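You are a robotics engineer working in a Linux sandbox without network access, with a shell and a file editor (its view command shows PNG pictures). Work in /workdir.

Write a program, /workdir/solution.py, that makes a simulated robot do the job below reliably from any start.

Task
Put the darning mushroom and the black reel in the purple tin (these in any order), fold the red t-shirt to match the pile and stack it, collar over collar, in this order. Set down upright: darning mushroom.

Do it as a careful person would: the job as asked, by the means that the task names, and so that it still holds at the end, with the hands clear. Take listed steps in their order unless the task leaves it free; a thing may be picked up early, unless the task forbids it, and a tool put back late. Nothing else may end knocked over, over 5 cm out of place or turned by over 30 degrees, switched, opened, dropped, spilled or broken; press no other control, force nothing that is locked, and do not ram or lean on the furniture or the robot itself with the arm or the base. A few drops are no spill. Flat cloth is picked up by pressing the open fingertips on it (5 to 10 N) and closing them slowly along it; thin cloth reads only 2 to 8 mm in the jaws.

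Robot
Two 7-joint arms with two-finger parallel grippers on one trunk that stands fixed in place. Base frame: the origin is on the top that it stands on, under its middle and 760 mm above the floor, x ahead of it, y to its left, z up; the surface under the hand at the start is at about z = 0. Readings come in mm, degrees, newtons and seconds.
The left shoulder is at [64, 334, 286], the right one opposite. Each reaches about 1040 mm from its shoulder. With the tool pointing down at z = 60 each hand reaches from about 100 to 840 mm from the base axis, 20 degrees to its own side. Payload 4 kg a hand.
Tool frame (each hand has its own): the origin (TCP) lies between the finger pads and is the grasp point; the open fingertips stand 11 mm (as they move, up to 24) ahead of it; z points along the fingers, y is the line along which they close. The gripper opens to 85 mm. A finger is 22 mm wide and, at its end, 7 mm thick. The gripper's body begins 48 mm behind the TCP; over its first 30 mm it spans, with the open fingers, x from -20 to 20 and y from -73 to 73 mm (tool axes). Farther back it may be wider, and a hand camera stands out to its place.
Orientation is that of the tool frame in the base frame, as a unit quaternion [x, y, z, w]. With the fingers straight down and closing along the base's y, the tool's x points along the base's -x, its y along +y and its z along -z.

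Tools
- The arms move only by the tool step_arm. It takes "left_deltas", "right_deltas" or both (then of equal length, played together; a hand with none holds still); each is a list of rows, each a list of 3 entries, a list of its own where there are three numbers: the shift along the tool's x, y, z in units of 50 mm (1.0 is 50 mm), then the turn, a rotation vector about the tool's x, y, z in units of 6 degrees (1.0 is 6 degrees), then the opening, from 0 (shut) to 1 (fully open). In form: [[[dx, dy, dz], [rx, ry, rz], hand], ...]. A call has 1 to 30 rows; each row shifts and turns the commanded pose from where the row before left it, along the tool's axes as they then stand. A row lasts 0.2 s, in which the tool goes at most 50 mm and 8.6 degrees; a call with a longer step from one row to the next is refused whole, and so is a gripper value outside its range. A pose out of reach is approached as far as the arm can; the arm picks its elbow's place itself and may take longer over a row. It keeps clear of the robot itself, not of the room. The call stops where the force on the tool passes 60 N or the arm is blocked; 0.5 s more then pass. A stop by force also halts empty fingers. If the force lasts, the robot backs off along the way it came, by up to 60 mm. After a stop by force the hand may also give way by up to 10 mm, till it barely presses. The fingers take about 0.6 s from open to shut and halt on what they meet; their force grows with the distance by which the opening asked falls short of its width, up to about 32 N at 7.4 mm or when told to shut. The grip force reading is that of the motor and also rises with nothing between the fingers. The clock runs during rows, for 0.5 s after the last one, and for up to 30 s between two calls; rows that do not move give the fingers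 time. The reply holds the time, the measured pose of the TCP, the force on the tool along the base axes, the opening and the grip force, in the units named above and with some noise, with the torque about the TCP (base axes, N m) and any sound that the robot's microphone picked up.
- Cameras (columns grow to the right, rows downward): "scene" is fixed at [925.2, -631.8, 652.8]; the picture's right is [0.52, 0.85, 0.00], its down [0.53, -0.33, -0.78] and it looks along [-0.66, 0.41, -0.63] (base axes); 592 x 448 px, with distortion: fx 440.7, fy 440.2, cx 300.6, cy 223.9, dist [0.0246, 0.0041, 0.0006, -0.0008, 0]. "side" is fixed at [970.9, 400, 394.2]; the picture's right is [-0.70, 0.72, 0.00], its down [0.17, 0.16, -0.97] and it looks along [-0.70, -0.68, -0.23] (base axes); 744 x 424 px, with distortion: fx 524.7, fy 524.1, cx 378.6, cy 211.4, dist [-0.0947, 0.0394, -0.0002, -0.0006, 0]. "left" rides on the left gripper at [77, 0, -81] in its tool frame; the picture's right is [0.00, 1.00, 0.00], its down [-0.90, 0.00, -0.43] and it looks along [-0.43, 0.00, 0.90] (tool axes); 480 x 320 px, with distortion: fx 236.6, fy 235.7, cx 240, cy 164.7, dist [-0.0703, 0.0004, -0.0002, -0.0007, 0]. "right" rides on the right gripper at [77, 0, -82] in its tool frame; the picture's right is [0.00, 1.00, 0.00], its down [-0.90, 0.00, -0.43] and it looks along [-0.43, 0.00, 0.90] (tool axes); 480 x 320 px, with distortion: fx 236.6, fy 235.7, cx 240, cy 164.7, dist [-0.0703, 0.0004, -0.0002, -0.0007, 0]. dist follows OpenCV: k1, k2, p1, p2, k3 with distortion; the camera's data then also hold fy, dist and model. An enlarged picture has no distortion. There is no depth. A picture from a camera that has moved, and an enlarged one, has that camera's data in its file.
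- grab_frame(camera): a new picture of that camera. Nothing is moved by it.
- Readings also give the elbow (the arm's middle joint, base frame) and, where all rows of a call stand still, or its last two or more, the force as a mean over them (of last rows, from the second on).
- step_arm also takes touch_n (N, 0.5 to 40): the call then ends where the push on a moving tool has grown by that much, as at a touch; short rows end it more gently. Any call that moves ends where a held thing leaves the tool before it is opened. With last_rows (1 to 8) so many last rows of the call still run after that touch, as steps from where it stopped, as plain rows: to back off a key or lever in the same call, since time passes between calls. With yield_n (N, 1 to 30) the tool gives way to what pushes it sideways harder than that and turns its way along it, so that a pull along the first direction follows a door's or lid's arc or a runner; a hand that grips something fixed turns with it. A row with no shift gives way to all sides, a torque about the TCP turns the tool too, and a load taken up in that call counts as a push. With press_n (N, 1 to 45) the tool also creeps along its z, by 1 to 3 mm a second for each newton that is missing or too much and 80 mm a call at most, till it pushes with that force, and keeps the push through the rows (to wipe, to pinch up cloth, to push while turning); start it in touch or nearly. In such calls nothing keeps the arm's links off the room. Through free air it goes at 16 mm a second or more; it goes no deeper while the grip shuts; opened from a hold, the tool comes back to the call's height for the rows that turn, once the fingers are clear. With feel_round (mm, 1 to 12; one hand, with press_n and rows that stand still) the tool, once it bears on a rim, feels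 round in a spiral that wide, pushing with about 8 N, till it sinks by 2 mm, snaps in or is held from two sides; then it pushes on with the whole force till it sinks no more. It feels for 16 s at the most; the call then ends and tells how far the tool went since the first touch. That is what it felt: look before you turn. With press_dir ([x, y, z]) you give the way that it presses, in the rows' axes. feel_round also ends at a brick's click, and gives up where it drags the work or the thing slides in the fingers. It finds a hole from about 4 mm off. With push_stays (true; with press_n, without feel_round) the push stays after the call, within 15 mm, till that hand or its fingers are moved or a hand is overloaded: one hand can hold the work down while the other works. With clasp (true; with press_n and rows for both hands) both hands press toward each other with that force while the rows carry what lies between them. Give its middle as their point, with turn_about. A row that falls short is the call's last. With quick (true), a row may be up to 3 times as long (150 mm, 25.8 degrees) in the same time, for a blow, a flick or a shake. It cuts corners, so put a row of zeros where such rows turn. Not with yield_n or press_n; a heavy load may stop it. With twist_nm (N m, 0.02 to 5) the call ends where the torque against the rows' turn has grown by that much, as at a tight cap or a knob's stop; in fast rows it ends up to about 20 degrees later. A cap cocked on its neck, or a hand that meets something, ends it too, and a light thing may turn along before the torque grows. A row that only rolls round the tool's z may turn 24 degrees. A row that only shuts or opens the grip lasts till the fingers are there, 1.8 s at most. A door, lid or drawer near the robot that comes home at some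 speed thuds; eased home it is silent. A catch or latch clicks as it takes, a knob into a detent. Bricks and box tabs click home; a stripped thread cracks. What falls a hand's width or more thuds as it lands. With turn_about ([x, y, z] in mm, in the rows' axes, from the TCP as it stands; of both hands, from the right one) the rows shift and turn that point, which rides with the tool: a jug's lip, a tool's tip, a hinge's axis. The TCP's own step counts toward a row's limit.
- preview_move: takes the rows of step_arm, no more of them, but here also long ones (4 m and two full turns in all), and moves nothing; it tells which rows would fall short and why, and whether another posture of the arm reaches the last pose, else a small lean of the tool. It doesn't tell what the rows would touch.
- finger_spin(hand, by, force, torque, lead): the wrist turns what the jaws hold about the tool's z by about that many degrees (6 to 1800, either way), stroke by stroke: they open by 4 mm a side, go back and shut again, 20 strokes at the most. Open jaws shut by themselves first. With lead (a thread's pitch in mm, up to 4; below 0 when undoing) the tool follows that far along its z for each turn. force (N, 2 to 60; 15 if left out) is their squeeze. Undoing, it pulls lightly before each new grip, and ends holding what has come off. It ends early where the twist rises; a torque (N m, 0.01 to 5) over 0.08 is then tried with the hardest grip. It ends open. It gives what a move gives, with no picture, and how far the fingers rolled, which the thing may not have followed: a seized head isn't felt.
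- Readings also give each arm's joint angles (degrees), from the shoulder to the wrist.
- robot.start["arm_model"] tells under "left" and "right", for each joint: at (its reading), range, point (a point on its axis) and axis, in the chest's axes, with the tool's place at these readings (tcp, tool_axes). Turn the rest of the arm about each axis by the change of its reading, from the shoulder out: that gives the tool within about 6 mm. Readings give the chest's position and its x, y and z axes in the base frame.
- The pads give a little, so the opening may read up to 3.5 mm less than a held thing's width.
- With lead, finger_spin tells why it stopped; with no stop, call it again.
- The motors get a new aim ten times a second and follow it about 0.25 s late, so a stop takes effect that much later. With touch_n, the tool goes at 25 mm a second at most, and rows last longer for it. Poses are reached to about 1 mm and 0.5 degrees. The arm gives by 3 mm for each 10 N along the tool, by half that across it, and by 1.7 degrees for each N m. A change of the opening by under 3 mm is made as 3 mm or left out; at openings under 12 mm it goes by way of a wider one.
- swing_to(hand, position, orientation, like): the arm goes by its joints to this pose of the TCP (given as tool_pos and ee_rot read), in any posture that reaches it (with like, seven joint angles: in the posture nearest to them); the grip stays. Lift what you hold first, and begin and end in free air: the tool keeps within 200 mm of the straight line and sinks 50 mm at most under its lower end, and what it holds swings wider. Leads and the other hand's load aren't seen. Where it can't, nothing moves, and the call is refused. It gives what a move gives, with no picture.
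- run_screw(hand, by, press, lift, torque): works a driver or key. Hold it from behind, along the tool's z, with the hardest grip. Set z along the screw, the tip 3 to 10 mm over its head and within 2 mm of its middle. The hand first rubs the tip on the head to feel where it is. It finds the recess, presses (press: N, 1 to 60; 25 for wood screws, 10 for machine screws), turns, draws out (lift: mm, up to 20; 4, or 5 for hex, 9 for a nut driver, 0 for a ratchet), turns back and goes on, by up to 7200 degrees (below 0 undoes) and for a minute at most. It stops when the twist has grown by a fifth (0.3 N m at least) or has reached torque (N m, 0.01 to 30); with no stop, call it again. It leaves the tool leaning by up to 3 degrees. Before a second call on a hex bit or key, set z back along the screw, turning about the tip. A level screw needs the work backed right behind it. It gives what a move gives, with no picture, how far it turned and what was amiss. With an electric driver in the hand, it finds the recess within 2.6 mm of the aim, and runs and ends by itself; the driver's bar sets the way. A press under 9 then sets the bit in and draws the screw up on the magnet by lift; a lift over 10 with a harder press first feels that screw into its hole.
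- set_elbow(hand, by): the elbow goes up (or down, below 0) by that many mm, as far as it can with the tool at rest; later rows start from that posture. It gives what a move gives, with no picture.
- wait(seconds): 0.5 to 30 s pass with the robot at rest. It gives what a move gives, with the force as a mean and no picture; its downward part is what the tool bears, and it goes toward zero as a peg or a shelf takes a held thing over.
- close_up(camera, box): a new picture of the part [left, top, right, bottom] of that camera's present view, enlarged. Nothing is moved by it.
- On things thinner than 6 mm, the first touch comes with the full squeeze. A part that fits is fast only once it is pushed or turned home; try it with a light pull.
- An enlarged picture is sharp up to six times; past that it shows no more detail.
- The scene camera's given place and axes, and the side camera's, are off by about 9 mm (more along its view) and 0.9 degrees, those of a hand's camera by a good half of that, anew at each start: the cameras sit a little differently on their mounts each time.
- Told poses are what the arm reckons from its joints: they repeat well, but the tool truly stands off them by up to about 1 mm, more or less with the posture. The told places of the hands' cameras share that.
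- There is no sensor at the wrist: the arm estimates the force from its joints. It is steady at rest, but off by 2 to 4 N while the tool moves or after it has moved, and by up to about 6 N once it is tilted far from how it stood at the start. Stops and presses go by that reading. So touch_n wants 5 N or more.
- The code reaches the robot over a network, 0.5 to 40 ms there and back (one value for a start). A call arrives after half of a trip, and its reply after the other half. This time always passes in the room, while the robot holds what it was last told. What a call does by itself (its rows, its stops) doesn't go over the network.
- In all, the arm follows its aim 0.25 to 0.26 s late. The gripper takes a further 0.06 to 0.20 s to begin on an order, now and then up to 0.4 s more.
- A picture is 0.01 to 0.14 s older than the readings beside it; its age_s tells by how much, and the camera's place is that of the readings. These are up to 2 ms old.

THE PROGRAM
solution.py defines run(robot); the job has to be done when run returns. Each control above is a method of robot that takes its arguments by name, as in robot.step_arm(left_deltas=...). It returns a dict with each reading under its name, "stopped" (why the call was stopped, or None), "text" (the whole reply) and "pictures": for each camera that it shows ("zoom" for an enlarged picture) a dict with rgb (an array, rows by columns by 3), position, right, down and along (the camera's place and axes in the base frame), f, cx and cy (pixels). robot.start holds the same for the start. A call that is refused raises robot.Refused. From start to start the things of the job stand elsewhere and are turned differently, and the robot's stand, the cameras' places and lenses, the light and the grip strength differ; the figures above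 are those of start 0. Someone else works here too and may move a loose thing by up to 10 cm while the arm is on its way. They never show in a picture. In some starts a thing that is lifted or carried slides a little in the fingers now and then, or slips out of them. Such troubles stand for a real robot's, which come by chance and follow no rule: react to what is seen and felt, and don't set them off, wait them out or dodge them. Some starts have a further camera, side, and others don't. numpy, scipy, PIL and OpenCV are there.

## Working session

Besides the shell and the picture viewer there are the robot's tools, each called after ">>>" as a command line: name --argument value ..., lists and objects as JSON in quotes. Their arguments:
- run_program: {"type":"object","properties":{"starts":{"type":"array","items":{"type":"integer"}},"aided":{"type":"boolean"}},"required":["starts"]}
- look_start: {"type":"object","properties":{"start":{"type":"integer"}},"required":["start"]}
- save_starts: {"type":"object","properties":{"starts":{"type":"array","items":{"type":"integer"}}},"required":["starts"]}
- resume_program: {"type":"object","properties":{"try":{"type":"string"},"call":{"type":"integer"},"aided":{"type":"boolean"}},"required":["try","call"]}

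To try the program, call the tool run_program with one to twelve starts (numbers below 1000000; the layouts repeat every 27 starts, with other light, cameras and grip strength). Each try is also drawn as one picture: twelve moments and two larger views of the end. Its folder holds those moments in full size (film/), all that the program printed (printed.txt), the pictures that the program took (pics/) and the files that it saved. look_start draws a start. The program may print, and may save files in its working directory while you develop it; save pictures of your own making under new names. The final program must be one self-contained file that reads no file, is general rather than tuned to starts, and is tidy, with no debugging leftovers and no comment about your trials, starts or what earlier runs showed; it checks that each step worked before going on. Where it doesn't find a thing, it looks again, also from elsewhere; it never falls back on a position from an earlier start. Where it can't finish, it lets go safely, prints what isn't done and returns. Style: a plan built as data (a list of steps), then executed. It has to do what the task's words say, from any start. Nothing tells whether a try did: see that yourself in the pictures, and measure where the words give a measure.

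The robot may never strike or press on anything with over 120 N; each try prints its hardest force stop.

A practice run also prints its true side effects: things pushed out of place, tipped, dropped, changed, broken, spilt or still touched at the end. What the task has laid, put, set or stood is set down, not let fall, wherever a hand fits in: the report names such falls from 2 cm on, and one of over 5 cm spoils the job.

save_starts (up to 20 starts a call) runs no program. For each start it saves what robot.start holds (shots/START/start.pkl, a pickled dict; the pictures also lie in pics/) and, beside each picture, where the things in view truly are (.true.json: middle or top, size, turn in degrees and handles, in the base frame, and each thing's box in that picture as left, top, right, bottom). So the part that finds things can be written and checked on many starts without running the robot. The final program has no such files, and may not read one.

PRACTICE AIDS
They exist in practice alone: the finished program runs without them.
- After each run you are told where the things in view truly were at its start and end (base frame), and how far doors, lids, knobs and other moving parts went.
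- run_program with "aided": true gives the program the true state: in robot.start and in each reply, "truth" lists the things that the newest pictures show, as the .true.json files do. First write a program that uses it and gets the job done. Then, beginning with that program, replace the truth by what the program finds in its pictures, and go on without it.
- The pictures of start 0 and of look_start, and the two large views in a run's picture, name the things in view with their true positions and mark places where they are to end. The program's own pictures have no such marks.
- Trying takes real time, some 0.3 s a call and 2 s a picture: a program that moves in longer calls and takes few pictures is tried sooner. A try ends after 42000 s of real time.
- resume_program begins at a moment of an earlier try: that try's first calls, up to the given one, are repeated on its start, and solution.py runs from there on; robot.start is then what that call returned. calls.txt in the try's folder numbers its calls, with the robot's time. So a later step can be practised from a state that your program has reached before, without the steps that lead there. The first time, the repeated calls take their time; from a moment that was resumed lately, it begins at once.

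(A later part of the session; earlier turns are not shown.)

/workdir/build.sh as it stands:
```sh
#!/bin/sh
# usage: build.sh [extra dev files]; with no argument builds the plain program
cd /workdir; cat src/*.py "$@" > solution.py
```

>>> run_program --starts '[5400,5402,5404,5405,5406,5409,5411,5413,5417,5420,5422,5425]' --aided false

```text
start 5400: the program ran to its end; ended at 528 s after 297 calls; force stops 0; side effects: none; picture: runs/032_start5400/film.png
truly, at the start (base frame, mm): darning mushroom middle [199.0, -119.0, 41.0], turned 135.0 degrees; purple tin top [311.0, -191.0, 13.0], turned 135.0 degrees; black reel middle [221.0, -47.0, 29.0], turned 135.0 degrees; red t-shirt middle [683.0, -362.0, 32.0], its own corners (two of the hem, then the upper outer ends) [[736.0, -303.0, 1.0], [691.0, -360.0, 1.0], [579.0, -328.0, 1.0], [776.0, -378.0, 1.0]], the middle of its top edge [608.0, -406.0, 5.0], 20% lying open; bottle cap middle [351.0, -717.0, 185.0], turned 147.0 degrees; water bottle middle [351.0, -717.0, 94.0], turned 147.0 degrees; crumpled tissue middle [320.0, -629.0, 8.0], its own corners [[343.0, -640.0, 0.0], [324.0, -607.0, 0.0], [301.0, -620.0, 0.0], [315.0, -656.0, 0.0]], 56% lying open; tub lid middle [339.0, -834.0, 115.0], turned 139.0 degrees; bead loop middle [456.0, -751.0, 5.0], turned to 0.0 degrees (shut -35.0, open 35.0); door key middle [491.0, -755.0, 7.0], turned to 0.0 degrees (shut -35.0, open 35.0); blue door tag middle [511.0, -753.0, 4.0], turned to -0.0 degrees (shut -35.0, open 35.0); folded yellow t-shirt middle [441.0, -11.0, 40.0], turned 136.0 degrees; cellar key middle [506.0, -761.0, 1.0], turned to 0.0 degrees (shut -35.0, open 35.0); bunch of keys middle [479.0, -786.0, 4.0],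 turned 135.0 degrees; black door tag middle [505.0, -784.0, 2.0], turned to -0.0 degrees (shut -35.0, open 35.0); folded teal t-shirt middle [436.0, -5.0, 19.0], turned 134.0 degrees
truly, at the end (base frame, mm): darning mushroom middle [331.0, -215.0, 45.0], turned 138.0 degrees; purple tin top [311.0, -191.0, 13.0], turned 135.0 degrees; black reel middle [286.0, -167.0, 33.0], turned 136.0 degrees; red t-shirt middle [445.0, -11.0, 63.0], its own corners (two of the hem, then the upper outer ends) [[440.0, -102.0, 53.0], [385.0, -29.0, 65.0], [473.0, -26.0, 60.0], [409.0, -9.0, 58.0]], the middle of its top edge [384.0, -59.0, 54.0], 28% lying open; purple tin middle [311.0, -191.0, 27.0], turned 135.0 degrees; small work board middle [272.0, -152.0, 5.0], turned 135.0 degrees; folded yellow t-shirt middle [439.0, -8.0, 40.0], turned 138.0 degrees; folded teal t-shirt middle [435.0, -5.0, 19.0], turned 134.0 degrees; white pile board middle [438.0, -7.0, 5.0], turned 135.0 degrees; thread spool middle [56.0, -201.0, 12.0], turned -151.0 degrees
truly, parts that move: bead loop turns from -35 (shut) to 35 (open) degrees: 0 at the start, 0 to 0 on the way, 0 at the end; door key turns from -35 (shut) to 35 (open) degrees: 0 at the start, 0 to 0 on the way, 0 at the end; blue door tag turns from -35 (shut) to 35 (open) degrees: -0 at the start, -0 to -0 on the way, -0 at the end; cellar key turns from -35 (shut) to 35 (open) degrees: 0 at the start, 0 to 0 on the way, 0 at the end; black door tag turns from -35 (shut) to 35 (open) degrees: -0 at the start, -0 to -0 on the way, -0 at the end; key fob turns from -35 (shut) to 35 (open) degrees: -0 at the start, -0 to -0 on the way, -0 at the end
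stand the darning mushroom in the tin: the darning mushroom is not where it was seen
all steps are done

start 5402: the program ran to its end; ended at 654 s after 342 calls; force stops 0; side effects: none; picture: runs/032_start5402/film.png
truly, at the start (base frame, mm): darning mushroom middle [157.0, 375.0, 41.0], turned 90.0 degrees; purple tin top [185.0, 245.0, 13.0], turned 90.0 degrees; black reel middle [223.0, 410.0, 29.0], turned 90.0 degrees; red t-shirt middle [327.0, -139.0, 32.0], its own corners (two of the hem, then the upper outer ends) [[406.0, -135.0, 1.0], [334.0, -144.0, 1.0], [278.0, -41.0, 1.0], [382.0, -216.0, 1.0]], the middle of its top edge [243.0, -117.0, 5.0], 20% lying open; wrist strap middle [224.0, 630.0, 2.0]; charging cable plug middle [175.0, 648.0, 3.0], turned 126.0 degrees; folded yellow t-shirt middle [405.0, 260.0, 40.0], turned 91.0 degrees; folded teal t-shirt middle [406.0, 268.0, 19.0], turned 89.0 degrees; power bank middle [139.0, 715.0, 12.0], turned 79.0 degrees; white pile board middle [406.0, 265.0, 5.0], turned 90.0 degrees; purple tin middle [185.0, 245.0, 27.0], turned 90.0 degrees; small work board middle [185.0, 300.0, 5.0], turned 90.0 degrees
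truly, at the end (base frame, mm): darning mushroom middle [189.0, 212.0, 45.0], turned 90.0 degrees; purple tin top [185.0, 245.0, 13.0], turned 90.0 degrees; black reel middle [184.0, 274.0, 33.0], turned 90.0 degrees; red t-shirt middle [400.0, 255.0, 65.0], its own corners (two of the hem, then the upper outer ends) [[317.0, 237.0, 59.0], [332.0, 271.0, 63.0], [368.0, 236.0, 82.0], [390.0, 199.0, 60.0]], the middle of its top edge [316.0, 264.0, 52.0], 25% lying open; purple tin middle [185.0, 245.0, 27.0], turned 90.0 degrees; small work board middle [185.0, 300.0, 5.0], turned 90.0 degrees; folded yellow t-shirt middle [405.0, 260.0, 40.0], turned 91.0 degrees; folded teal t-shirt middle [406.0, 268.0, 19.0], turned 89.0 degrees; white pile board middle [406.0, 265.0, 5.0], turned 90.0 degrees
truly, parts that move: blue door tag turns from -35 (shut) to 35 (open) degrees: -0 at the start, -0 to -0 on the way, -0 at the end; door key turns from -35 (shut) to 35 (open) degrees: 0 at the start, 0 to 0 on the way, 0 at the end; bead loop turns from -35 (shut) to 35 (open) degrees: 0 at the start, 0 to 0 on the way, 0 at the end; black door tag turns from -35 (shut) to 35 (open) degrees: -0 at the start, -0 to -0 on the way, -0 at the end; key fob turns from -35 (shut) to 35 (open) degrees: -0 at the start, -0 to -0 on the way, -0 at the end; remote plus key slides from 0 (shut) to 2 (open) mm: -0 at the start, -0 to -0 on the way, -0 at the end; remote minus key slides from 0 (shut) to 2 (open) mm: -0 at the start, -0 to -0 on the way, -0 at the end; cellar key turns from -35 (shut) to 35 (open) degrees: 0 at the start, 0 to 0 on the way, 0 at the end
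all steps are done

start 5404: the program ran to its end; ended at 527 s after 274 calls; force stops 0; side effects: none; picture: runs/032_start5404/film.png
truly, at the start (base frame, mm): darning mushroom middle [199.0, -119.0, 41.0], turned 135.0 degrees; purple tin top [311.0, -191.0, 13.0], turned 135.0 degrees; black reel middle [221.0, -47.0, 29.0], turned 135.0 degrees; red t-shirt middle [683.0, -362.0, 32.0], its own corners (two of the hem, then the upper outer ends) [[736.0, -303.0, 1.0], [691.0, -360.0, 1.0], [579.0, -328.0, 1.0], [776.0, -378.0, 1.0]], the middle of its top edge [608.0, -406.0, 5.0], 20% lying open; bottle cap middle [351.0, -717.0, 185.0], turned 147.0 degrees; folded yellow t-shirt middle [424.0, 10.0, 40.0], turned 138.0 degrees; folded teal t-shirt middle [418.0, 14.0, 19.0], turned 136.0 degrees; white pile board middle [421.0, 15.0, 5.0], turned 137.0 degrees; water bottle middle [351.0, -717.0, 94.0], turned 147.0 degrees; butterfly ornament middle [111.0, -741.0, 295.0], turned 135.0 degrees; crumpled tissue middle [320.0, -629.0, 8.0], its own corners [[343.0, -640.0, 0.0], [324.0, -607.0, 0.0], [301.0, -620.0, 0.0], [315.0, -656.0, 0.0]], 56% lying open; aerial cable end middle [-10.0, -599.0, 363.0]; tub lid middle [339.0, -834.0, 115.0], turned 139.0 degrees; purple tin middle [311.0, -191.0, 27.0], turned 135.0 degrees; tissue pack middle [210.0, -715.0, 26.0]; small work board middle [272.0, -152.0, 5.0], turned 135.0 degrees
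truly, at the end (base frame, mm): darning mushroom middle [333.0, -215.0, 45.0], turned 135.0 degrees; purple tin top [311.0, -191.0, 13.0], turned 135.0 degrees; black reel middle [287.0, -168.0, 33.0], turned 136.0 degrees; red t-shirt middle [438.0, 26.0, 65.0], its own corners (two of the hem, then the upper outer ends) [[406.0, -70.0, 63.0], [369.0, -18.0, 63.0], [386.0, 27.0, 64.0], [490.0, 19.0, 55.0]], the middle of its top edge [379.0, -37.0, 52.0], 26% lying open; purple tin middle [311.0, -191.0, 27.0], turned 135.0 degrees; small work board middle [272.0, -152.0, 5.0], turned 135.0 degrees; folded yellow t-shirt middle [424.0, 10.0, 40.0], turned 138.0 degrees; folded teal t-shirt middle [418.0, 14.0, 19.0], turned 136.0 degrees; white pile board middle [421.0, 15.0, 5.0], turned 137.0 degrees
truly, parts that move: bead loop turns from -35 (shut) to 35 (open) degrees: 0 at the start, 0 to 0 on the way, 0 at the end; door key turns from -35 (shut) to 35 (open) degrees: 0 at the start, 0 to 0 on the way, 0 at the end; blue door tag turns from -35 (shut) to 35 (open) degrees: -0 at the start, -0 to -0 on the way, -0 at the end; cellar key turns from -35 (shut) to 35 (open) degrees: 0 at the start, 0 to 0 on the way, 0 at the end; black door tag turns from -35 (shut) to 35 (open) degrees: -0 at the start, -0 to -0 on the way, -0 at the end; key fob turns from -35 (shut) to 35 (open) degrees: -0 at the start, -0 to -0 on the way, -0 at the end
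all steps are done

start 5405: the program ran to its end; ended at 575 s after 290 calls; force stops 0; side effects: none; picture: runs/032_start5405/film.png
truly, at the start (base frame, mm): darning mushroom middle [157.0, 375.0, 41.0], turned 90.0 degrees; purple tin top [185.0, 245.0, 13.0], turned 90.0 degrees; black reel middle [223.0, 410.0, 29.0], turned 90.0 degrees; red t-shirt middle [333.0, -121.0, 32.0], its own corners (two of the hem, then the upper outer ends) [[254.0, -125.0, 1.0], [326.0, -116.0, 1.0], [382.0, -219.0, 1.0], [278.0, -44.0, 1.0]], the middle of its top edge [417.0, -143.0, 5.0], 20% lying open; folded yellow t-shirt middle [404.0, 280.0, 40.0], turned 91.0 degrees; folded teal t-shirt middle [405.0, 288.0, 19.0], turned 89.0 degrees; white pile board middle [405.0, 285.0, 5.0], turned 90.0 degrees; wrist strap middle [224.0, 630.0, 2.0]; charging cable plug middle [175.0, 648.0, 3.0], turned 126.0 degrees; purple tin middle [185.0, 245.0, 27.0], turned 90.0 degrees; small work board middle [185.0, 300.0, 5.0], turned 90.0 degrees
truly, at the end (base frame, mm): darning mushroom middle [185.0, 207.0, 45.0], turned 92.0 degrees; purple tin top [185.0, 245.0, 13.0], turned 90.0 degrees; black reel middle [183.0, 276.0, 33.0], turned 90.0 degrees; red t-shirt middle [417.0, 282.0, 63.0], its own corners (two of the hem, then the upper outer ends) [[335.0, 267.0, 60.0], [337.0, 300.0, 60.0], [389.0, 262.0, 70.0], [398.0, 325.0, 60.0]], the middle of its top edge [311.0, 295.0, 52.0], 28% lying open; purple tin middle [185.0, 245.0, 27.0], turned 90.0 degrees; small work board middle [185.0, 300.0, 5.0], turned 90.0 degrees; folded yellow t-shirt middle [404.0, 284.0, 40.0], turned 90.0 degrees; folded teal t-shirt middle [405.0, 288.0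, 19.0], turned 89.0 degrees; white pile board middle [405.0, 285.0, 5.0], turned 90.0 degrees; thread spool middle [-3.0, 418.0, 12.0], turned 164.0 degrees
truly, parts that move: cream card box lid turns from 90 (shut) to 0 (open) degrees: 0 at the start, 0 to 0 on the way, 0 at the end; cream card box back wall turns from 90 (shut) to 0 (open) degrees: -0 at the start, -0 to -0 on the way, -0 at the end; cream card box right side turns from 90 (shut) to 0 (open) degrees: 0 at the start, 0 to 0 on the way, 0 at the end; cream card box right lid wing turns from 90 (shut) to 0 (open) degrees: 0 at the start, 0 to 0 on the way, 0 at the end; cream card box right back ear turns from 90 (shut) to 0 (open) degrees: 0 at the start, 0 to 0 on the way, 0 at the end; bead loop turns from -35 (shut) to 35 (open) degrees: 0 at the start, 0 to 0 on the way, 0 at the end; door key turns from -35 (shut) to 35 (open) degrees: 0 at the start, 0 to 0 on the way, 0 at the end; blue door tag turns from -35 (shut) to 35 (open) degrees: -0 at the start, -0 to -0 on the way, -0 at the end
all steps are done

start 5406: the program ran to its end; ended at 463 s after 243 calls; force stops 0; side effects: none; picture: runs/032_start5406/film.png
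truly, at the start (base frame, mm): darning mushroom middle [157.0, 375.0, 41.0], turned 90.0 degrees; purple tin top [185.0, 245.0, 13.0], turned 90.0 degrees; black reel middle [223.0, 410.0, 29.0], turned 90.0 degrees; red t-shirt middle [330.0, -143.0, 35.0], its own corners (two of the hem, then the upper outer ends) [[323.0, -187.0, 1.0], [303.0, -137.0, 2.0], [321.0, -27.0, 1.0], [388.0, -182.0, 1.0]], the middle of its top edge [331.0, -113.0, 56.0], 18% lying open; folded yellow t-shirt middle [404.0, 280.0, 40.0], turned 91.0 degrees; folded teal t-shirt middle [405.0, 289.0, 19.0], turned 89.0 degrees; white pile board middle [405.0, 285.0, 5.0], turned 90.0 degrees; purple tin middle [185.0, 245.0, 27.0], turned 90.0 degrees; wrist strap middle [224.0, 630.0, 2.0]; charging cable plug middle [175.0, 648.0, 3.0], turned 126.0 degrees; small work board middle [185.0, 300.0, 5.0], turned 90.0 degrees
truly, at the end (base frame, mm): darning mushroom middle [187.0, 211.0, 45.0], turned 91.0 degrees; purple tin top [185.0, 242.0, 13.0], turned 91.0 degrees; black reel middle [187.0, 269.0, 33.0], turned 56.0 degrees; red t-shirt middle [419.0, 295.0, 69.0], its own corners (two of the hem, then the upper outer ends) [[389.0, 332.0, 52.0], [349.0, 308.0, 65.0], [400.0, 292.0, 75.0], [453.0, 245.0, 58.0]], the middle of its top edge [327.0, 263.0, 52.0], 26% lying open; purple tin middle [185.0, 242.0, 27.0], turned 91.0 degrees; small work board middle [185.0, 300.0, 5.0], turned 90.0 degrees; folded yellow t-shirt middle [404.0, 280.0, 40.0], turned 91.0 degrees; folded teal t-shirt middle [405.0, 289.0, 19.0], turned 89.0 degrees; white pile board middle [405.0, 285.0, 5.0], turned 90.0 degrees; thread spool middle [-3.0, 418.0, 12.0], turned 164.0 degrees
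truly, parts that move: blue door tag turns from -35 (shut) to 35 (open) degrees: -0 at the start, -0 to -0 on the way, -0 at the end; door key turns from -35 (shut) to 35 (open) degrees: 0 at the start, 0 to 0 on the way, 0 at the end; bead loop turns from -35 (shut) to 35 (open) degrees: 0 at the start, 0 to 0 on the way, 0 at the end; black door tag turns from -35 (shut) to 35 (open) degrees: -0 at the start, -0 to -0 on the way, -0 at the end; key fob turns from -35 (shut) to 35 (open) degrees: -0 at the start, -0 to -0 on the way, -0 at the end; remote minus key slides from 0 (shut) to 2 (open) mm: -0 at the start, -0 to -0 on the way, -0 at the end
stand the black reel in the tin: the black reel is not where it was seen
all steps are done

start 5409: the program ran to its end; ended at 1023 s after 506 calls; force stops 0; side effects: none; picture: runs/032_start5409/film.png
truly, at the start (base frame, mm): darning mushroom middle [199.0, -119.0, 41.0], turned 135.0 degrees; purple tin top [311.0, -191.0, 13.0], turned 135.0 degrees; black reel middle [221.0, -47.0, 29.0], turned 135.0 degrees; red t-shirt middle [688.0, -363.0, 35.0], its own corners (two of the hem, then the upper outer ends) [[714.0, -398.0, 1.0], [665.0, -377.0, 2.0], [600.0, -288.0, 1.0], [757.0, -350.0, 1.0]], the middle of its top edge [668.0, -341.0, 56.0], 18% lying open; bottle cap middle [351.0, -717.0, 185.0], turned 147.0 degrees; folded yellow t-shirt middle [436.0, 5.0, 40.0], turned 136.0 degrees; water bottle middle [351.0, -717.0, 94.0], turned 147.0 degrees; folded teal t-shirt middle [431.0, 11.0, 19.0], turned 134.0 degrees; white pile board middle [433.0, 9.0, 5.0], turned 135.0 degrees; tub lid middle [339.0, -834.0, 115.0], turned 139.0 degrees; bead loop middle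 [456.0, -751.0, 5.0], turned to 0.0 degrees (shut -35.0, open 35.0); door key middle [491.0, -755.0, 7.0], turned to 0.0 degrees (shut -35.0, open 35.0); crumpled tissue middle [320.0, -629.0, 8.0], its own corners [[343.0, -640.0, 0.0], [324.0, -607.0, 0.0], [301.0, -620.0, 0.0], [315.0, -656.0, 0.0]], 56% lying open; blue door tag middle [511.0, -753.0, 4.0], turned to -0.0 degrees (shut -35.0, open 35.0); cellar key middle [506.0, -761.0, 1.0], turned to 0.0 degrees (shut -35.0, open 35.0); bunch of keys middle [479.0, -786.0, 4.0], turned 135.0 degrees
truly, at the end (base frame, mm): darning mushroom middle [334.0, -216.0, 45.0], turned 135.0 degrees; purple tin top [311.0, -191.0, 13.0], turned 135.0 degrees; black reel middle [289.0, -170.0, 33.0], turned 135.0 degrees; red t-shirt middle [472.0, 3.0, 67.0], its own corners (two of the hem, then the upper outer ends) [[413.0, -82.0, 70.0], [560.0, -2.0, 23.0], [413.0, 64.0, 51.0], [473.0, -15.0, 62.0]], the middle of its top edge [377.0, -65.0, 52.0], 27% lying open; purple tin middle [311.0, -191.0, 27.0], turned 135.0 degrees; small work board middle [272.0, -152.0, 5.0], turned 135.0 degrees; folded yellow t-shirt middle [436.0, 13.0, 40.0], turned 133.0 degrees; folded teal t-shirt middle [430.0, 11.0, 19.0], turned 133.0 degrees; white pile board middle [433.0, 9.0, 5.0], turned 135.0 degrees; thread spool middle [56.0, -201.0, 12.0], turned -151.0 degrees
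truly, parts that move: bead loop turns from -35 (shut) to 35 (open) degrees: 0 at the start, 0 to 0 on the way, 0 at the end; door key turns from -35 (shut) to 35 (open) degrees: 0 at the start, 0 to 0 on the way, 0 at the end; blue door tag turns from -35 (shut) to 35 (open) degrees: -0 at the start, -0 to -0 on the way, -0 at the end; cellar key turns from -35 (shut) to 35 (open) degrees: 0 at the start, 0 to 0 on the way, 0 at the end; black door tag turns from -35 (shut) to 35 (open) degrees: -0 at the start, -0 to -0 on the way, -0 at the end; key fob turns from -35 (shut) to 35 (open) degrees: -0 at the start, -0 to -0 on the way, -0 at the end; remote plus key slides from 0 (shut) to 2 (open) mm: -0 at the start, -0 to -0 on the way, -0 at the end
fold the shirt's upper half down: the folded shirt is not of the pile's size
all steps are done

start 5411: the program ran to its end; ended at 967 s after 510 calls; force stops 0; side effects: none; picture: runs/032_start5411/film.png
truly, at the start (base frame, mm): darning mushroom middle [153.0, 176.0, 41.0], turned 88.0 degrees; purple tin top [177.0, 45.0, 13.0], turned 88.0 degrees; black reel middle [221.0, 209.0, 29.0], turned 88.0 degrees; red t-shirt middle [331.0, -343.0, 35.0], its own corners (two of the hem, then the upper outer ends) [[323.0, -387.0, 1.0], [303.0, -337.0, 2.0], [321.0, -227.0, 1.0], [388.0, -382.0, 1.0]], the middle of its top edge [331.0, -313.0, 56.0], 18% lying open; folded yellow t-shirt middle [410.0, 73.0, 40.0], turned 93.0 degrees; folded teal t-shirt middle [409.0, 80.0, 19.0], turned 90.0 degrees; white pile board middle [411.0, 78.0, 5.0], turned 92.0 degrees; purple tin middle [177.0, 45.0, 27.0], turned 88.0 degrees; small work board middle [179.0, 100.0, 5.0], turned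 88.0 degrees; blue shorts middle [431.0, -741.0, 31.0], its own corners (two of the hem, then the upper outer ends) [[481.0, -757.0, 1.0], [438.0, -641.0, 1.0], [397.0, -690.0, 1.0], [400.0, -734.0, 1.0]], the middle of its top edge [338.0, -771.0, 5.0], 26% lying open
truly, at the end (base frame, mm): darning mushroom middle [176.0, 16.0, 45.0], turned 89.0 degrees; purple tin top [177.0, 45.0, 13.0], turned 88.0 degrees; black reel middle [179.0, 80.0, 33.0], turned 86.0 degrees; red t-shirt middle [403.0, 71.0, 64.0], its own corners (two of the hem, then the upper outer ends) [[311.0, 10.0, 55.0], [304.0, 96.0, 65.0], [379.0, 34.0, 66.0], [411.0, 73.0, 55.0]], the middle of its top edge [312.0, 56.0, 52.0], 27% lying open; purple tin middle [177.0, 45.0, 27.0], turned 88.0 degrees; small work board middle [179.0, 100.0, 5.0], turned 88.0 degrees; folded yellow t-shirt middle [410.0, 73.0, 40.0], turned 93.0 degrees; folded teal t-shirt middle [409.0, 80.0, 19.0], turned 90.0 degrees; white pile board middle [411.0, 78.0, 5.0], turned 92.0 degrees; thread spool middle [-3.0, 218.0, 12.0], turned 164.0 degrees
truly, parts that move: cream card box right side turns from 90 (shut) to 0 (open) degrees: 0 at the start, 0 to 0 on the way, 0 at the end; cream card box right front ear turns from 90 (shut) to 0 (open) degrees: -0 at the start, -0 to -0 on the way, -0 at the end; blue door tag turns from -35 (shut) to 35 (open) degrees: -0 at the start, -0 to -0 on the way, -0 at the end; door key turns from -35 (shut) to 35 (open) degrees: 0 at the start, 0 to 0 on the way, 0 at the end; black door tag turns from -35 (shut) to 35 (open) degrees: -0 at the start, -0 to -0 on the way, -0 at the end; bead loop turns from -35 (shut) to 35 (open) degrees: 0 at the start, 0 to 0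 on the way, 0 at the end; key fob turns from -35 (shut) to 35 (open) degrees: -0 at the start, -0 to -0 on the way, -0 at the end; cellar key turns from -35 (shut) to 35 (open) degrees: 0 at the start, 0 to 0 on the way, 0 at the end
fold the shirt's upper half down: the folded shirt is not of the pile's size
all steps are done

start 5413: the program ran to its end; ended at 492 s after 256 calls; force stops 0; side effects: none; picture: runs/032_start5413/film.png
truly, at the start (base frame, mm): darning mushroom middle [199.0, -119.0, 41.0], turned 135.0 degrees; purple tin top [311.0, -191.0, 13.0], turned 135.0 degrees; black reel middle [221.0, -47.0, 29.0], turned 135.0 degrees; red t-shirt middle [688.0, -363.0, 35.0], its own corners (two of the hem, then the upper outer ends) [[714.0, -398.0, 1.0], [665.0, -377.0, 2.0], [600.0, -288.0, 1.0], [757.0, -350.0, 1.0]], the middle of its top edge [668.0, -341.0, 56.0], 18% lying open; bottle cap middle [351.0, -717.0, 185.0], turned 147.0 degrees; water bottle middle [351.0, -717.0, 94.0], turned 147.0 degrees; tub lid middle [339.0, -834.0, 115.0], turned 139.0 degrees; crumpled tissue middle [320.0, -629.0, 8.0], its own corners [[343.0, -640.0, 0.0], [324.0, -607.0, 0.0], [301.0, -620.0, 0.0], [315.0, -656.0, 0.0]], 56% lying open; bead loop middle [456.0, -751.0, 5.0], turned to 0.0 degrees (shut -35.0, open 35.0); door key middle [491.0, -755.0, 7.0], turned to 0.0 degrees (shut -35.0, open 35.0); folded yellow t-shirt middle [442.0, -2.0, 40.0], turned 136.0 degrees; butterfly ornament middle [111.0, -741.0, 295.0], turned 135.0 degrees; blue door tag middle [511.0, -753.0, 4.0], turned to -0.0 degrees (shut -35.0, open 35.0); cellar key middle [506.0, -761.0, 1.0], turned to 0.0 degrees (shut -35.0,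 open 35.0); plastic tub middle [339.0, -834.0, 58.0], turned 139.0 degrees; bunch of keys middle [479.0, -786.0, 4.0], turned 135.0 degrees
truly, at the end (base frame, mm): darning mushroom middle [333.0, -214.0, 45.0], turned 135.0 degrees; purple tin top [311.0, -191.0, 13.0], turned 135.0 degrees; black reel middle [293.0, -171.0, 33.0], turned 143.0 degrees; red t-shirt middle [458.0, 7.0, 63.0], its own corners (two of the hem, then the upper outer ends) [[430.0, -74.0, 65.0], [396.0, -22.0, 55.0], [459.0, -39.0, 69.0], [470.0, -15.0, 56.0]], the middle of its top edge [387.0, -67.0, 54.0], 28% lying open; purple tin middle [311.0, -191.0, 27.0], turned 135.0 degrees; small work board middle [272.0, -152.0, 5.0], turned 135.0 degrees; folded yellow t-shirt middle [442.0, -2.0, 40.0], turned 136.0 degrees; folded teal t-shirt middle [437.0, 5.0, 19.0], turned 134.0 degrees; white pile board middle [440.0, 3.0, 5.0], turned 135.0 degrees
truly, parts that move: bead loop turns from -35 (shut) to 35 (open) degrees: 0 at the start, 0 to 0 on the way, 0 at the end; door key turns from -35 (shut) to 35 (open) degrees: 0 at the start, 0 to 0 on the way, 0 at the end; blue door tag turns from -35 (shut) to 35 (open) degrees: -0 at the start, -0 to -0 on the way, -0 at the end; cellar key turns from -35 (shut) to 35 (open) degrees: 0 at the start, 0 to 0 on the way, 0 at the end; black door tag turns from -35 (shut) to 35 (open) degrees: -0 at the start, -0 to -0 on the way, -0 at the end; key fob turns from -35 (shut) to 35 (open) degrees: -0 at the start, -0 to -0 on the way, -0 at the end; remote plus key slides from 0 (shut) to 2 (open) mm: -0 at the start, -0 to -0 on the way, -0 at the end
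all steps are done

start 5417: the program ran to its end; ended at 888 s after 439 calls; force stops 0; side effects: none; picture: runs/032_start5417/film.png
truly, at the start (base frame, mm): darning mushroom middle [199.0, -119.0, 41.0], turned 135.0 degrees; purple tin top [311.0, -191.0, 13.0], turned 135.0 degrees; black reel middle [221.0, -47.0, 29.0], turned 135.0 degrees; red t-shirt middle [669.0, -344.0, 35.0], its own corners (two of the hem, then the upper outer ends) [[644.0, -309.0, 1.0], [693.0, -330.0, 2.0], [758.0, -419.0, 1.0], [601.0, -357.0, 1.0]], the middle of its top edge [690.0, -365.0, 57.0], 18% lying open; bottle cap middle [351.0, -717.0, 185.0], turned 147.0 degrees; folded yellow t-shirt middle [441.0, -11.0, 40.0], turned 136.0 degrees; folded teal t-shirt middle [436.0, -5.0, 19.0], turned 134.0 degrees; water bottle middle [351.0, -717.0, 94.0], turned 147.0 degrees; white pile board middle [438.0, -7.0, 5.0], turned 135.0 degrees; crumpled tissue middle [320.0, -629.0, 8.0], its own corners [[343.0, -640.0, 0.0], [324.0, -607.0, 0.0], [301.0, -620.0, 0.0], [315.0, -656.0, 0.0]], 56% lying open; butterfly ornament middle [111.0, -741.0, 295.0], turned 135.0 degrees; purple tin middle [311.0, -191.0, 27.0], turned 135.0 degrees; aerial cable end middle [-10.0, -599.0, 363.0]; tub lid middle [339.0, -834.0, 115.0], turned 139.0 degrees; small work board middle [272.0, -152.0, 5.0], turned 135.0 degrees; bead loop middle [456.0, -751.0, 5.0], turned to 0.0 degrees (shut -35.0, open 35.0)
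truly, at the end (base frame, mm): darning mushroom middle [332.0, -214.0, 45.0], turned 135.0 degrees; purple tin top [311.0, -191.0, 13.0], turned 135.0 degrees; black reel middle [291.0, -172.0, 33.0], turned 134.0 degrees; red t-shirt middle [454.0, -3.0, 65.0], its own corners (two of the hem, then the upper outer ends) [[425.0, -80.0, 70.0], [385.0, -40.0, 64.0], [414.0, 2.0, 60.0], [472.0, -46.0, 60.0]], the middle of its top edge [378.0, -66.0, 52.0], 27% lying open; purple tin middle [311.0, -191.0, 27.0], turned 135.0 degrees; small work board middle [272.0, -152.0, 5.0], turned 135.0 degrees; folded yellow t-shirt middle [441.0, -11.0, 40.0], turned 136.0 degrees; folded teal t-shirt middle [436.0, -5.0, 19.0], turned 134.0 degrees; white pile board middle [438.0, -7.0, 5.0], turned 135.0 degrees; thread spool middle [56.0, -201.0, 12.0], turned -151.0 degrees
truly, parts that move: bead loop turns from -35 (shut) to 35 (open) degrees: 0 at the start, -0.7 to 0 on the way, -0.7 at the end; blue door tag turns from -35 (shut) to 35 (open) degrees: -0 at the start, -0 to 35 on the way, 35 at the end; door key turns from -35 (shut) to 35 (open) degrees: 0 at the start, -0.8 to 0 on the way, -0.8 at the end; cellar key turns from -35 (shut) to 35 (open) degrees: 0 at the start, -0.7 to 0 on the way, -0.7 at the end; black door tag turns from -35 (shut) to 35 (open) degrees: -0 at the start, -0.8 to -0 on the way, -0.8 at the end; key fob turns from -35 (shut) to 35 (open) degrees: -0 at the start, -0.7 to -0 on the way, -0.7 at the end
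all steps are done

start 5420: the program ran to its end; ended at 538 s after 284 calls; force stops 0; side effects: none; picture: runs/032_start5420/film.png
truly, at the start (base frame, mm): darning mushroom middle [199.0, -119.0, 41.0], turned 135.0 degrees; purple tin top [311.0, -191.0, 13.0], turned 135.0 degrees; black reel middle [221.0, -47.0, 29.0], turned 135.0 degrees; red t-shirt middle [683.0, -362.0, 32.0], its own corners (two of the hem, then the upper outer ends) [[736.0, -303.0, 1.0], [691.0, -360.0, 1.0], [579.0, -328.0, 1.0], [776.0, -378.0, 1.0]], the middle of its top edge [608.0, -406.0, 5.0], 20% lying open; bottle cap middle [351.0, -717.0, 185.0], turned 147.0 degrees; water bottle middle [351.0, -717.0, 94.0], turned 147.0 degrees; tub lid middle [339.0, -834.0, 115.0], turned 139.0 degrees; crumpled tissue middle [320.0, -629.0, 8.0], its own corners [[343.0, -640.0, 0.0], [324.0, -607.0, 0.0], [301.0, -620.0, 0.0], [315.0, -656.0, 0.0]], 56% lying open; folded yellow t-shirt middle [450.0, -16.0, 40.0], turned 139.0 degrees; bead loop middle [456.0, -751.0, 5.0], turned to 0.0 degrees (shut -35.0, open 35.0); door key middle [491.0, -755.0, 7.0], turned to 0.0 degrees (shut -35.0, open 35.0); folded teal t-shirt middle [444.0, -13.0, 19.0], turned 136.0 degrees; blue door tag middle [511.0, -753.0, 4.0], turned to -0.0 degrees (shut -35.0, open 35.0); butterfly ornament middle [111.0, -741.0, 295.0], turned 135.0 degrees; white pile board middle [447.0, -12.0, 5.0], turned 138.0 degrees; bunch of keys middle [479.0, -786.0, 4.0], turned 135.0 degrees
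truly, at the end (base frame, mm): darning mushroom middle [334.0, -215.0, 45.0], turned 135.0 degrees; purple tin top [311.0, -191.0, 13.0], turned 135.0 degrees; black reel middle [290.0, -169.0, 33.0], turned 135.0 degrees; red t-shirt middle [461.0, -8.0, 64.0], its own corners (two of the hem, then the upper outer ends) [[439.0, -108.0, 56.0], [403.0, -41.0, 60.0], [453.0, -36.0, 80.0], [466.0, -21.0, 55.0]], the middle of its top edge [394.0, -86.0, 52.0], 28% lying open; purple tin middle [311.0, -191.0, 27.0], turned 135.0 degrees; small work board middle [272.0, -152.0, 5.0], turned 135.0 degrees; thread spool middle [56.0, -201.0, 12.0], turned -151.0 degrees; folded yellow t-shirt middle [450.0, -16.0, 40.0], turned 139.0 degrees
truly, parts that move: bead loop turns from -35 (shut) to 35 (open) degrees: 0 at the start, 0 to 0 on the way, 0 at the end; door key turns from -35 (shut) to 35 (open) degrees: 0 at the start, 0 to 0 on the way, 0 at the end; blue door tag turns from -35 (shut) to 35 (open) degrees: -0 at the start, -0 to -0 on the way, -0 at the end; black door tag turns from -35 (shut) to 35 (open) degrees: -0 at the start, -0 to -0 on the way, -0 at the end; key fob turns from -35 (shut) to 35 (open) degrees: -0 at the start, -0 to -0 on the way, -0 at the end; cellar key turns from -35 (shut) to 35 (open) degrees: 0 at the start, 0 to 0 on the way, 0 at the end
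all steps are done

start 5422: the program ran to its end; ended at 619 s after 312 calls; force stops 0; side effects: none; picture: runs/032_start5422/film.png
truly, at the start (base frame, mm): darning mushroom middle [157.0, 375.0, 41.0], turned 90.0 degrees; purple tin top [185.0, 245.0, 13.0], turned 90.0 degrees; black reel middle [223.0, 410.0, 29.0], turned 90.0 degrees; red t-shirt middle [330.0, -117.0, 35.0], its own corners (two of the hem, then the upper outer ends) [[337.0, -73.0, 1.0], [357.0, -123.0, 2.0], [339.0, -233.0, 1.0], [272.0, -77.0, 1.0]], the middle of its top edge [329.0, -146.0, 57.0], 18% lying open; folded yellow t-shirt middle [404.0, 280.0, 40.0], turned 91.0 degrees; folded teal t-shirt middle [405.0, 288.0, 19.0], turned 89.0 degrees; white pile board middle [405.0, 285.0, 5.0], turned 90.0 degrees; wrist strap middle [224.0, 630.0, 2.0]
truly, at the end (base frame, mm): darning mushroom middle [189.0, 210.0, 45.0], turned 90.0 degrees; purple tin top [185.0, 245.0, 13.0], turned 90.0 degrees; black reel middle [187.0, 273.0, 33.0], turned 91.0 degrees; red t-shirt middle [412.0, 276.0, 63.0], its own corners (two of the hem, then the upper outer ends) [[324.0, 270.0, 57.0], [320.0, 323.0, 58.0], [375.0, 332.0, 59.0], [373.0, 252.0, 59.0]], the middle of its top edge [310.0, 288.0, 52.0], 28% lying open; folded yellow t-shirt middle [403.0, 284.0, 40.0], turned 91.0 degrees; folded teal t-shirt middle [404.0, 291.0, 19.0], turned 88.0 degrees; white pile board middle [404.0, 287.0, 5.0], turned 90.0 degrees; purple tin middle [185.0, 245.0, 27.0], turned 90.0 degrees; small work board middle [185.0, 300.0, 5.0], turned 90.0 degrees
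truly, parts that move: blue door tag turns from -35 (shut) to 35 (open) degrees: -0 at the start, -0 to -0 on the way, -0 at the end; door key turns from -35 (shut) to 35 (open) degrees: 0 at the start, 0 to 0 on the way, 0 at the end; black door tag turns from -35 (shut) to 35 (open) degrees: -0 at the start, -0 to -0 on the way, -0 at the end; bead loop turns from -35 (shut) to 35 (open) degrees: 0 at the start, 0 to 0 on the way, 0 at the end; cellar key turns from -35 (shut) to 35 (open) degrees: 0 at the start, 0 to 0 on the way, 0 at the end; key fob turns from -35 (shut) to 35 (open) degrees: -0 at the start, -0 to -0 on the way, -0 at the end
all steps are done

start 5425: the program ran to its end; ended at 652 s after 337 calls; force stops 0; side effects: none; picture: runs/032_start5425/film.png
truly, at the start (base frame, mm): darning mushroom middle [203.0, -127.0, 41.0], turned 131.0 degrees; purple tin top [309.0, -208.0, 13.0], turned 131.0 degrees; black reel middle [230.0, -58.0, 29.0], turned 131.0 degrees; red t-shirt middle [683.0, -362.0, 32.0], its own corners (two of the hem, then the upper outer ends) [[736.0, -303.0, 1.0], [691.0, -360.0, 1.0], [579.0, -328.0, 1.0], [776.0, -378.0, 1.0]], the middle of its top edge [608.0, -406.0, 5.0], 20% lying open; bottle cap middle [351.0, -717.0, 185.0], turned 147.0 degrees; water bottle middle [351.0, -717.0, 94.0], turned 147.0 degrees; crumpled tissue middle [320.0, -629.0, 8.0], its own corners [[343.0, -640.0, 0.0], [324.0, -607.0, 0.0], [301.0, -620.0, 0.0], [315.0, -656.0, 0.0]], 56% lying open; bead loop middle [456.0, -751.0, 5.0], turned to 0.0 degrees (shut -35.0, open 35.0); tub lid middle [339.0, -834.0, 115.0], turned 139.0 degrees; door key middle [491.0, -755.0, 7.0], turned to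 0.0 degrees (shut -35.0, open 35.0); blue door tag middle [511.0, -753.0, 4.0], turned to -0.0 degrees (shut -35.0, open 35.0); folded yellow t-shirt middle [441.0, -11.0, 40.0], turned 136.0 degrees; bunch of keys middle [479.0, -786.0, 4.0], turned 135.0 degrees; black door tag middle [505.0, -784.0, 2.0], turned to -0.0 degrees (shut -35.0, open 35.0); folded teal t-shirt middle [436.0, -5.0, 19.0], turned 134.0 degrees; key fob middle [456.0, -822.0, 7.0], turned to -0.0 degrees (shut -35.0, open 35.0)
truly, at the end (base frame, mm): darning mushroom middle [329.0, -233.0, 45.0], turned 130.0 degrees; purple tin top [309.0, -208.0, 13.0], turned 131.0 degrees; black reel middle [290.0, -186.0, 33.0], turned 130.0 degrees; red t-shirt middle [475.0, -15.0, 70.0], its own corners (two of the hem, then the upper outer ends) [[430.0, -51.0, 55.0], [466.0, 31.0, 53.0], [423.0, 16.0, 52.0], [491.0, -33.0, 89.0]], the middle of its top edge [403.0, -70.0, 52.0], 25% lying open; purple tin middle [309.0, -208.0, 27.0], turned 131.0 degrees; small work board middle [273.0, -166.0, 5.0], turned 131.0 degrees; folded yellow t-shirt middle [441.0, -11.0, 40.0], turned 136.0 degrees; folded teal t-shirt middle [436.0, -5.0, 19.0], turned 134.0 degrees; white pile board middle [438.0, -7.0, 5.0], turned 135.0 degrees; thread spool middle [56.0, -201.0, 12.0], turned -151.0 degrees
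truly, parts that move: bead loop turns from -35 (shut) to 35 (open) degrees: 0 at the start, 0 to 0 on the way, 0 at the end; door key turns from -35 (shut) to 35 (open) degrees: 0 at the start, 0 to 0 on the way, 0 at the end; blue door tag turns from -35 (shut) to 35 (open) degrees: -0 at the start, -0 to -0 on the way, -0 at the end; black door tag turns from -35 (shut) to 35 (open) degrees: -0 at the start, -0 to -0 on the way, -0 at the end; key fob turns from -35 (shut) to 35 (open) degrees: -0 at the start, -0 to -0 on the way, -0 at the end; cellar key turns from -35 (shut) to 35 (open) degrees: 0 at the start, 0 to 0 on the way, 0 at the end
all steps are done
```

```bash
cd /workdir; ./build.sh; diff solution.py keep/final_032.py && echo same; for d in runs/032*; do echo $d $(stat -c %y $d/solution.py | cut -c12-19) $(stat -c %y $d/printed.txt | cut -c12-19) $(ls $d/pics | grep -c png); done; ls runs/032_start5400 runs/032_start5400/film; ls runs/032_start5400/pics | tail -12
```

```text
same
runs/032_start5400 19:39:13 22:03:49 80
runs/032_start5402 19:38:14 22:06:50 91
runs/032_start5404 19:38:14 21:53:20 78
runs/032_start5405 19:38:13 21:52:25 82
runs/032_start5406 19:39:09 21:28:07 73
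runs/032_start5409 19:39:15 23:13:29 117
runs/032_start5411 19:38:13 23:04:19 120
runs/032_start5413 19:38:14 21:40:02 73
runs/032_start5417 19:39:11 22:53:04 106
runs/032_start5420 19:39:14 21:51:06 80
runs/032_start5422 19:38:14 22:00:55 83
runs/032_start5425 19:39:16 22:12:25 91
runs/032_start5400:
calls.txt
film
film.png
pics
printed.txt
solution.py

runs/032_start5400/film:
00_0s.png
01_22s.png
02_46s.png
03_61s.png
04_113s.png
05_150s.png
06_189s.png
07_240s.png
08_301s.png
09_359s.png
10_450s.png
11_528s.png
328_left.json
328_left.png
329_zoom.json
329_zoom.png
330_zoom.json
330_zoom.png
332_left.json
332_left.png
333_zoom.json
333_zoom.png
334_zoom.json
334_zoom.png
```

View /workdir/runs/032_start5400/film.png

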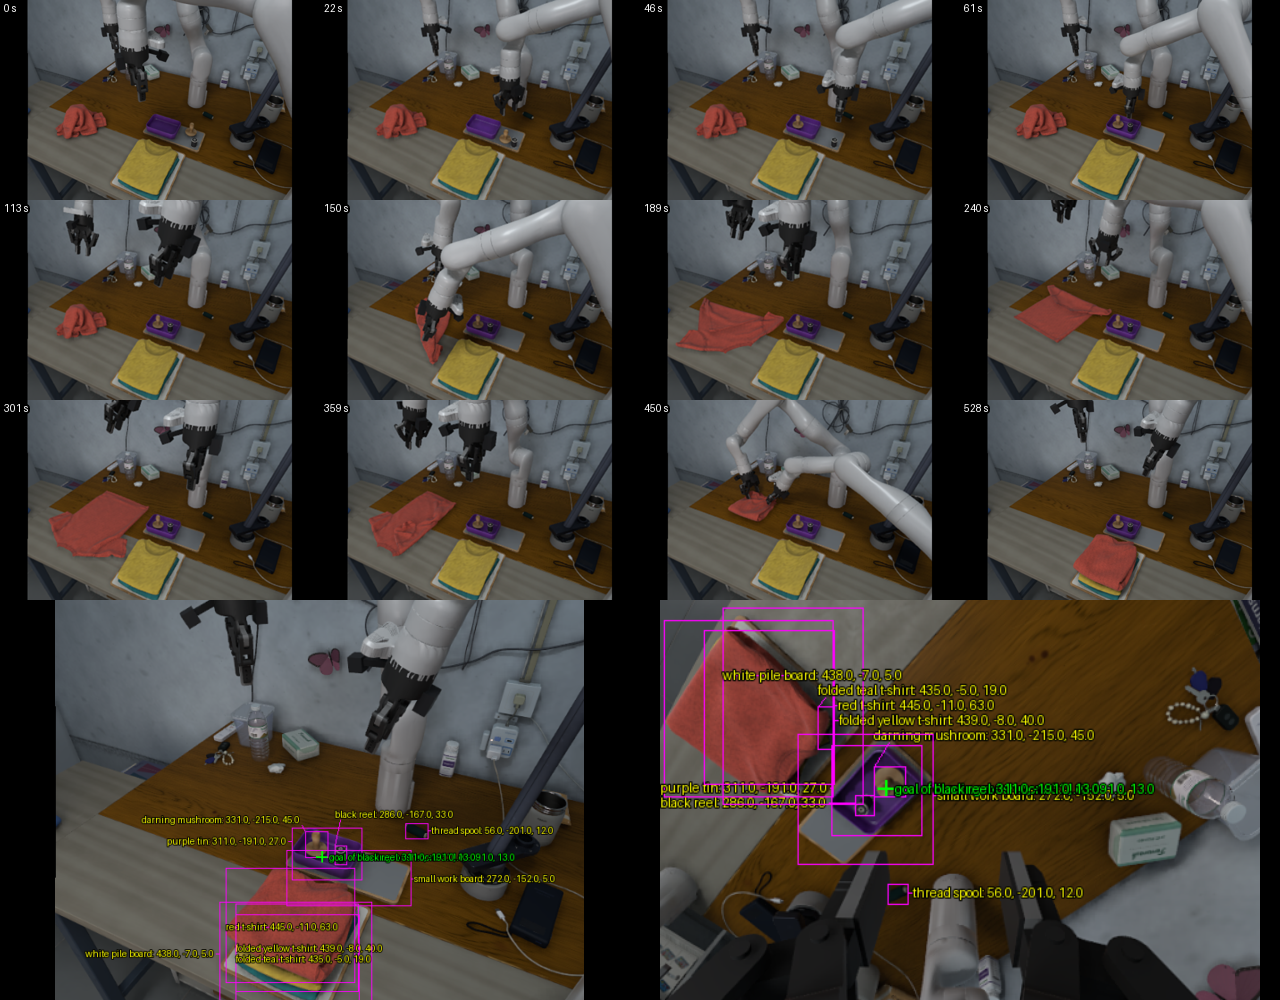

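```bash
cd /workdir; for d in runs/032*; do echo $d: $(ls $d/pics | grep png | tail -12 | sed 's/.png//' | tr '\n' ' '); done; grep -n "def stack" -A75 src/i_fold.py
```

```text
runs/032_start5400: 281_left 282_right 298_left 303_left 304_right 325_left 328_left 329_zoom 330_zoom 332_left 333_zoom 334_zoom
runs/032_start5402: 347_zoom 350_right 353_left 359_left 360_right 376_left 378_left 379_zoom 380_zoom 382_left 383_zoom 384_zoom
runs/032_start5404: 273_zoom 275_right 277_right 282_left 283_right 299_left 302_left 303_zoom 304_zoom 306_left 307_zoom 308_zoom
runs/032_start5405: 287_left 288_zoom 292_right 297_left 298_right 320_left 322_left 323_zoom 324_zoom 326_left 327_zoom 328_zoom
runs/032_start5406: 244_zoom 246_right 248_right 254_left 255_right 270_left 272_left 273_zoom 274_zoom 276_left 277_zoom 278_zoom
runs/032_start5409: 510_left 511_zoom 513_right 518_left 519_right 544_left 547_left 548_zoom 549_zoom 551_left 552_zoom 553_zoom
runs/032_start5411: 525_left 526_zoom 528_right 533_left 534_right 550_left 552_left 553_zoom 554_zoom 556_left 557_zoom 558_zoom
runs/032_start5413: 257_left 258_zoom 260_right 265_left 266_right 282_left 285_left 286_zoom 287_zoom 289_left 290_zoom 291_zoom
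runs/032_start5417: 448_zoom 450_right 453_right 458_left 459_right 474_left 478_left 479_zoom 480_zoom 482_left 483_zoom 484_zoom
runs/032_start5420: 286_right 288_right 293_left 294_right 309_left 312_right 315_right 316_zoom 317_zoom 319_right 320_zoom 321_zoom
runs/032_start5422: 313_zoom 315_right 317_right 323_left 329_right 343_left 345_right 346_zoom 347_zoom 349_right 350_zoom 351_zoom
runs/032_start5425: 328_left 329_right 344_left 350_left 351_right 367_left 370_left 371_zoom 372_zoom 374_left 375_zoom 376_zoom
26:def stack_move(frame, edges, collar, crease, desk):
27-    """Lifts the folded shirt by its shoulders and its hem and lays it on the pile, the crease first."""
28-    holds, pile, middle = {}, desk.pile, (collar + crease) / 2
29-    for hand, (along, across) in zip(HANDS, edges):
30-        holds[hand] = Hold(frame.at(along + STACK_INSET, across), frame.axis, desk.level(frame.at(middle)),
31-                           7, 12, STACK_INSET, 6.6)
32-    along, across = np.mean(edges, 0) + [STACK_INSET, 0]
33-    line = Frame(pile.at(along - middle - LAY_LEAD, across), pile.axis)
34-    course = laying_course(holds, edges[0][1] - edges[1][1] + 8, line, 1, crease - along, 30, PILE_TOP + 10)
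35-    for (points, _), hanging in zip(course, (1, 1, 1, 1, 0.5, 0)):
36-        for hand, edge in zip(HANDS, edges):
37-            points[hand] += (edge[0] + STACK_INSET - along) * np.r_[(1 - hanging) * pile.axis, -hanging]
38-    return Move(holds, course, -(STACK_INSET + 13) * pile.axis, corners_of(pile, *desk.pile_size),
39-                steadiness=0.008, opening=46.0)
40-
41-
42-class Shirt:
43-    """Spreads, folds and stacks the red t-shirt; its frame runs from the middle of the hem to the collar."""
44-
45-    def __init__(self, eyes, desk, deadline):
46-        self.eyes, self.desk, self.hands, self.deadline = eyes, desk, ClothHands(eyes, desk), deadline
47-        self.spreader = Spreader(self)
48-        self.expected = ring(desk.shirt_place, 140)
49-        self.frame = self.hand = self.view = None
50-
51-    def moves_left(self):
52-        return (self.deadline - time.time()) / MOVE_TIME
53-
54-    def look(self, z=5.0):
55-        z += self.desk.level(self.expected.mean(0))
56-        self.hand, self.view, *shape = self.eyes.inspect(is_red, z, 0.2 * SHIRT_AREA, self.expected)
57-        cloth = Cloth(*shape)
58-        self.expected = evenly(cloth.outline, 14)
59-        return cloth
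60-
61-    def shows_front(self, frame, z=5.0):
62-        collar = at_level(corners_of(Frame(frame.at(NAPE[0] - 45), frame.axis), 170, 200), z)
63-        if not self.view.shows(at_level(ring(frame.at(NAPE[0] - 40), 55), z)):
64-            self.hand, self.view = self.eyes.overlook(collar, (440, 520))
65-        close = self.eyes.close_up(self.hand, self.view, collar)
66-        return neckline(close, Frame(frame.at(NAPE[0]), frame.axis), z, is_red) > FRONT_SEAM
67-
68-    def handle(self, moves, cloth, limit):
69-        if self.moves_left() < 1:
70-            raise Trouble("the time is up")
71-        try:
72-            move = self.hands.make(moves, cloth, limit)
73-        except Trouble:
74-            self.bring_down()
75-            raise
76-        if move and move.outcome is not None:
77-            self.expected = move.outcome
78-        return move
79-
80-    def bring_down(self):
81-        """Brings cloth that a mishap has left hanging back to where two hands took it, or lays it out with one."""
82-        arms, planner = self.eyes.arms, self.eyes.planner
83-        high = [hand for hand in arms.holding() if arms.pose[hand][2] > 170]
84-        if len(high) == 2:
85-            arms.carry([hovering(HANDS, self.hands.pinched)])
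86-        elif high:
87-            hand, frame = high[0], self.spreader.placer.line_frames(high[0])[0][1]
88-            points = [np.r_[frame.at(along), height] for along, height in laying_profile(LINE_SHAPE[:, 0].max(), 0)]
89-            path = [planner.fit({hand: Aim(point, planner.bearing(hand, point))})[0] for point in points]
90-            self.expected = np.array([frame.at(*place) for place in LINE_SHAPE])
91-            arms.travel(path[0], path[1:])
92-            arms.carry(path[1:])
93-
94-    def spread(self):
95-        self.frame = self.spreader.spread()
96-
97-    def creases(self, cloth, side):
98-        """How far from the middle this side is to be creased, given how wide the other side has come out."""
99-        half = self.desk.pile_size[1] / 2 - 5
100-        along, across = (self.frame.local(cloth.outline) * [1, -side]).T
101-        others = np.array([np.median(across[(np.abs(along - u) < 50) & (across > 0)]) for u in CREASE_GAUGES])
--
207:    def stack(self):
208-        if not self.desk.level(self.expected.mean(0)):
209-            self.desk.find_pile(corners_of(self.desk.pile, *self.desk.pile_size))
210-            self.put_on_pile(self.look(12))
211-        self.frame, half = self.desk.pile, self.desk.pile_size / 2
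212-        for attempt in range(3):
213-            cloth = self.look(10)
214-            if np.abs(cloth.extent(self.desk.pile) - [-half, half]).max() < self.leeway() + 1:
215-                self.folded(cloth, self.desk.pile_size[0])
216-                return
217-            if attempt < 2:
218-                self.put_on_pile(cloth)
219-        raise Untidy("the shirt does not lie square on the pile")
220-
221-    def put_on_pile(self, cloth):
222-        collar, crease = self.folded(cloth, self.desk.pile_size[0])
223-        edges = self.shoulder_edges(cloth, -1)
224-        plan = partial(stack_move, self.frame, collar=collar, crease=crease, desk=self.desk)
225-
226-        def steer(offsets):
227-            course = plan(self.as_held(edges, offsets)).course
228-            yield course, slice(1)
229-            yield course, slice(1, 2)
230-            self.eyes.arms.shift(HANDS, rows=SETTLING_ROWS)
231-            yield course, slice(2, None)
232-
233-        if not self.handle([replace(plan(edges), steer=steer)], cloth, 6 * FEASIBLE):
234-            raise Untidy("the folded shirt cannot be carried to the pile")
235-
236-
```

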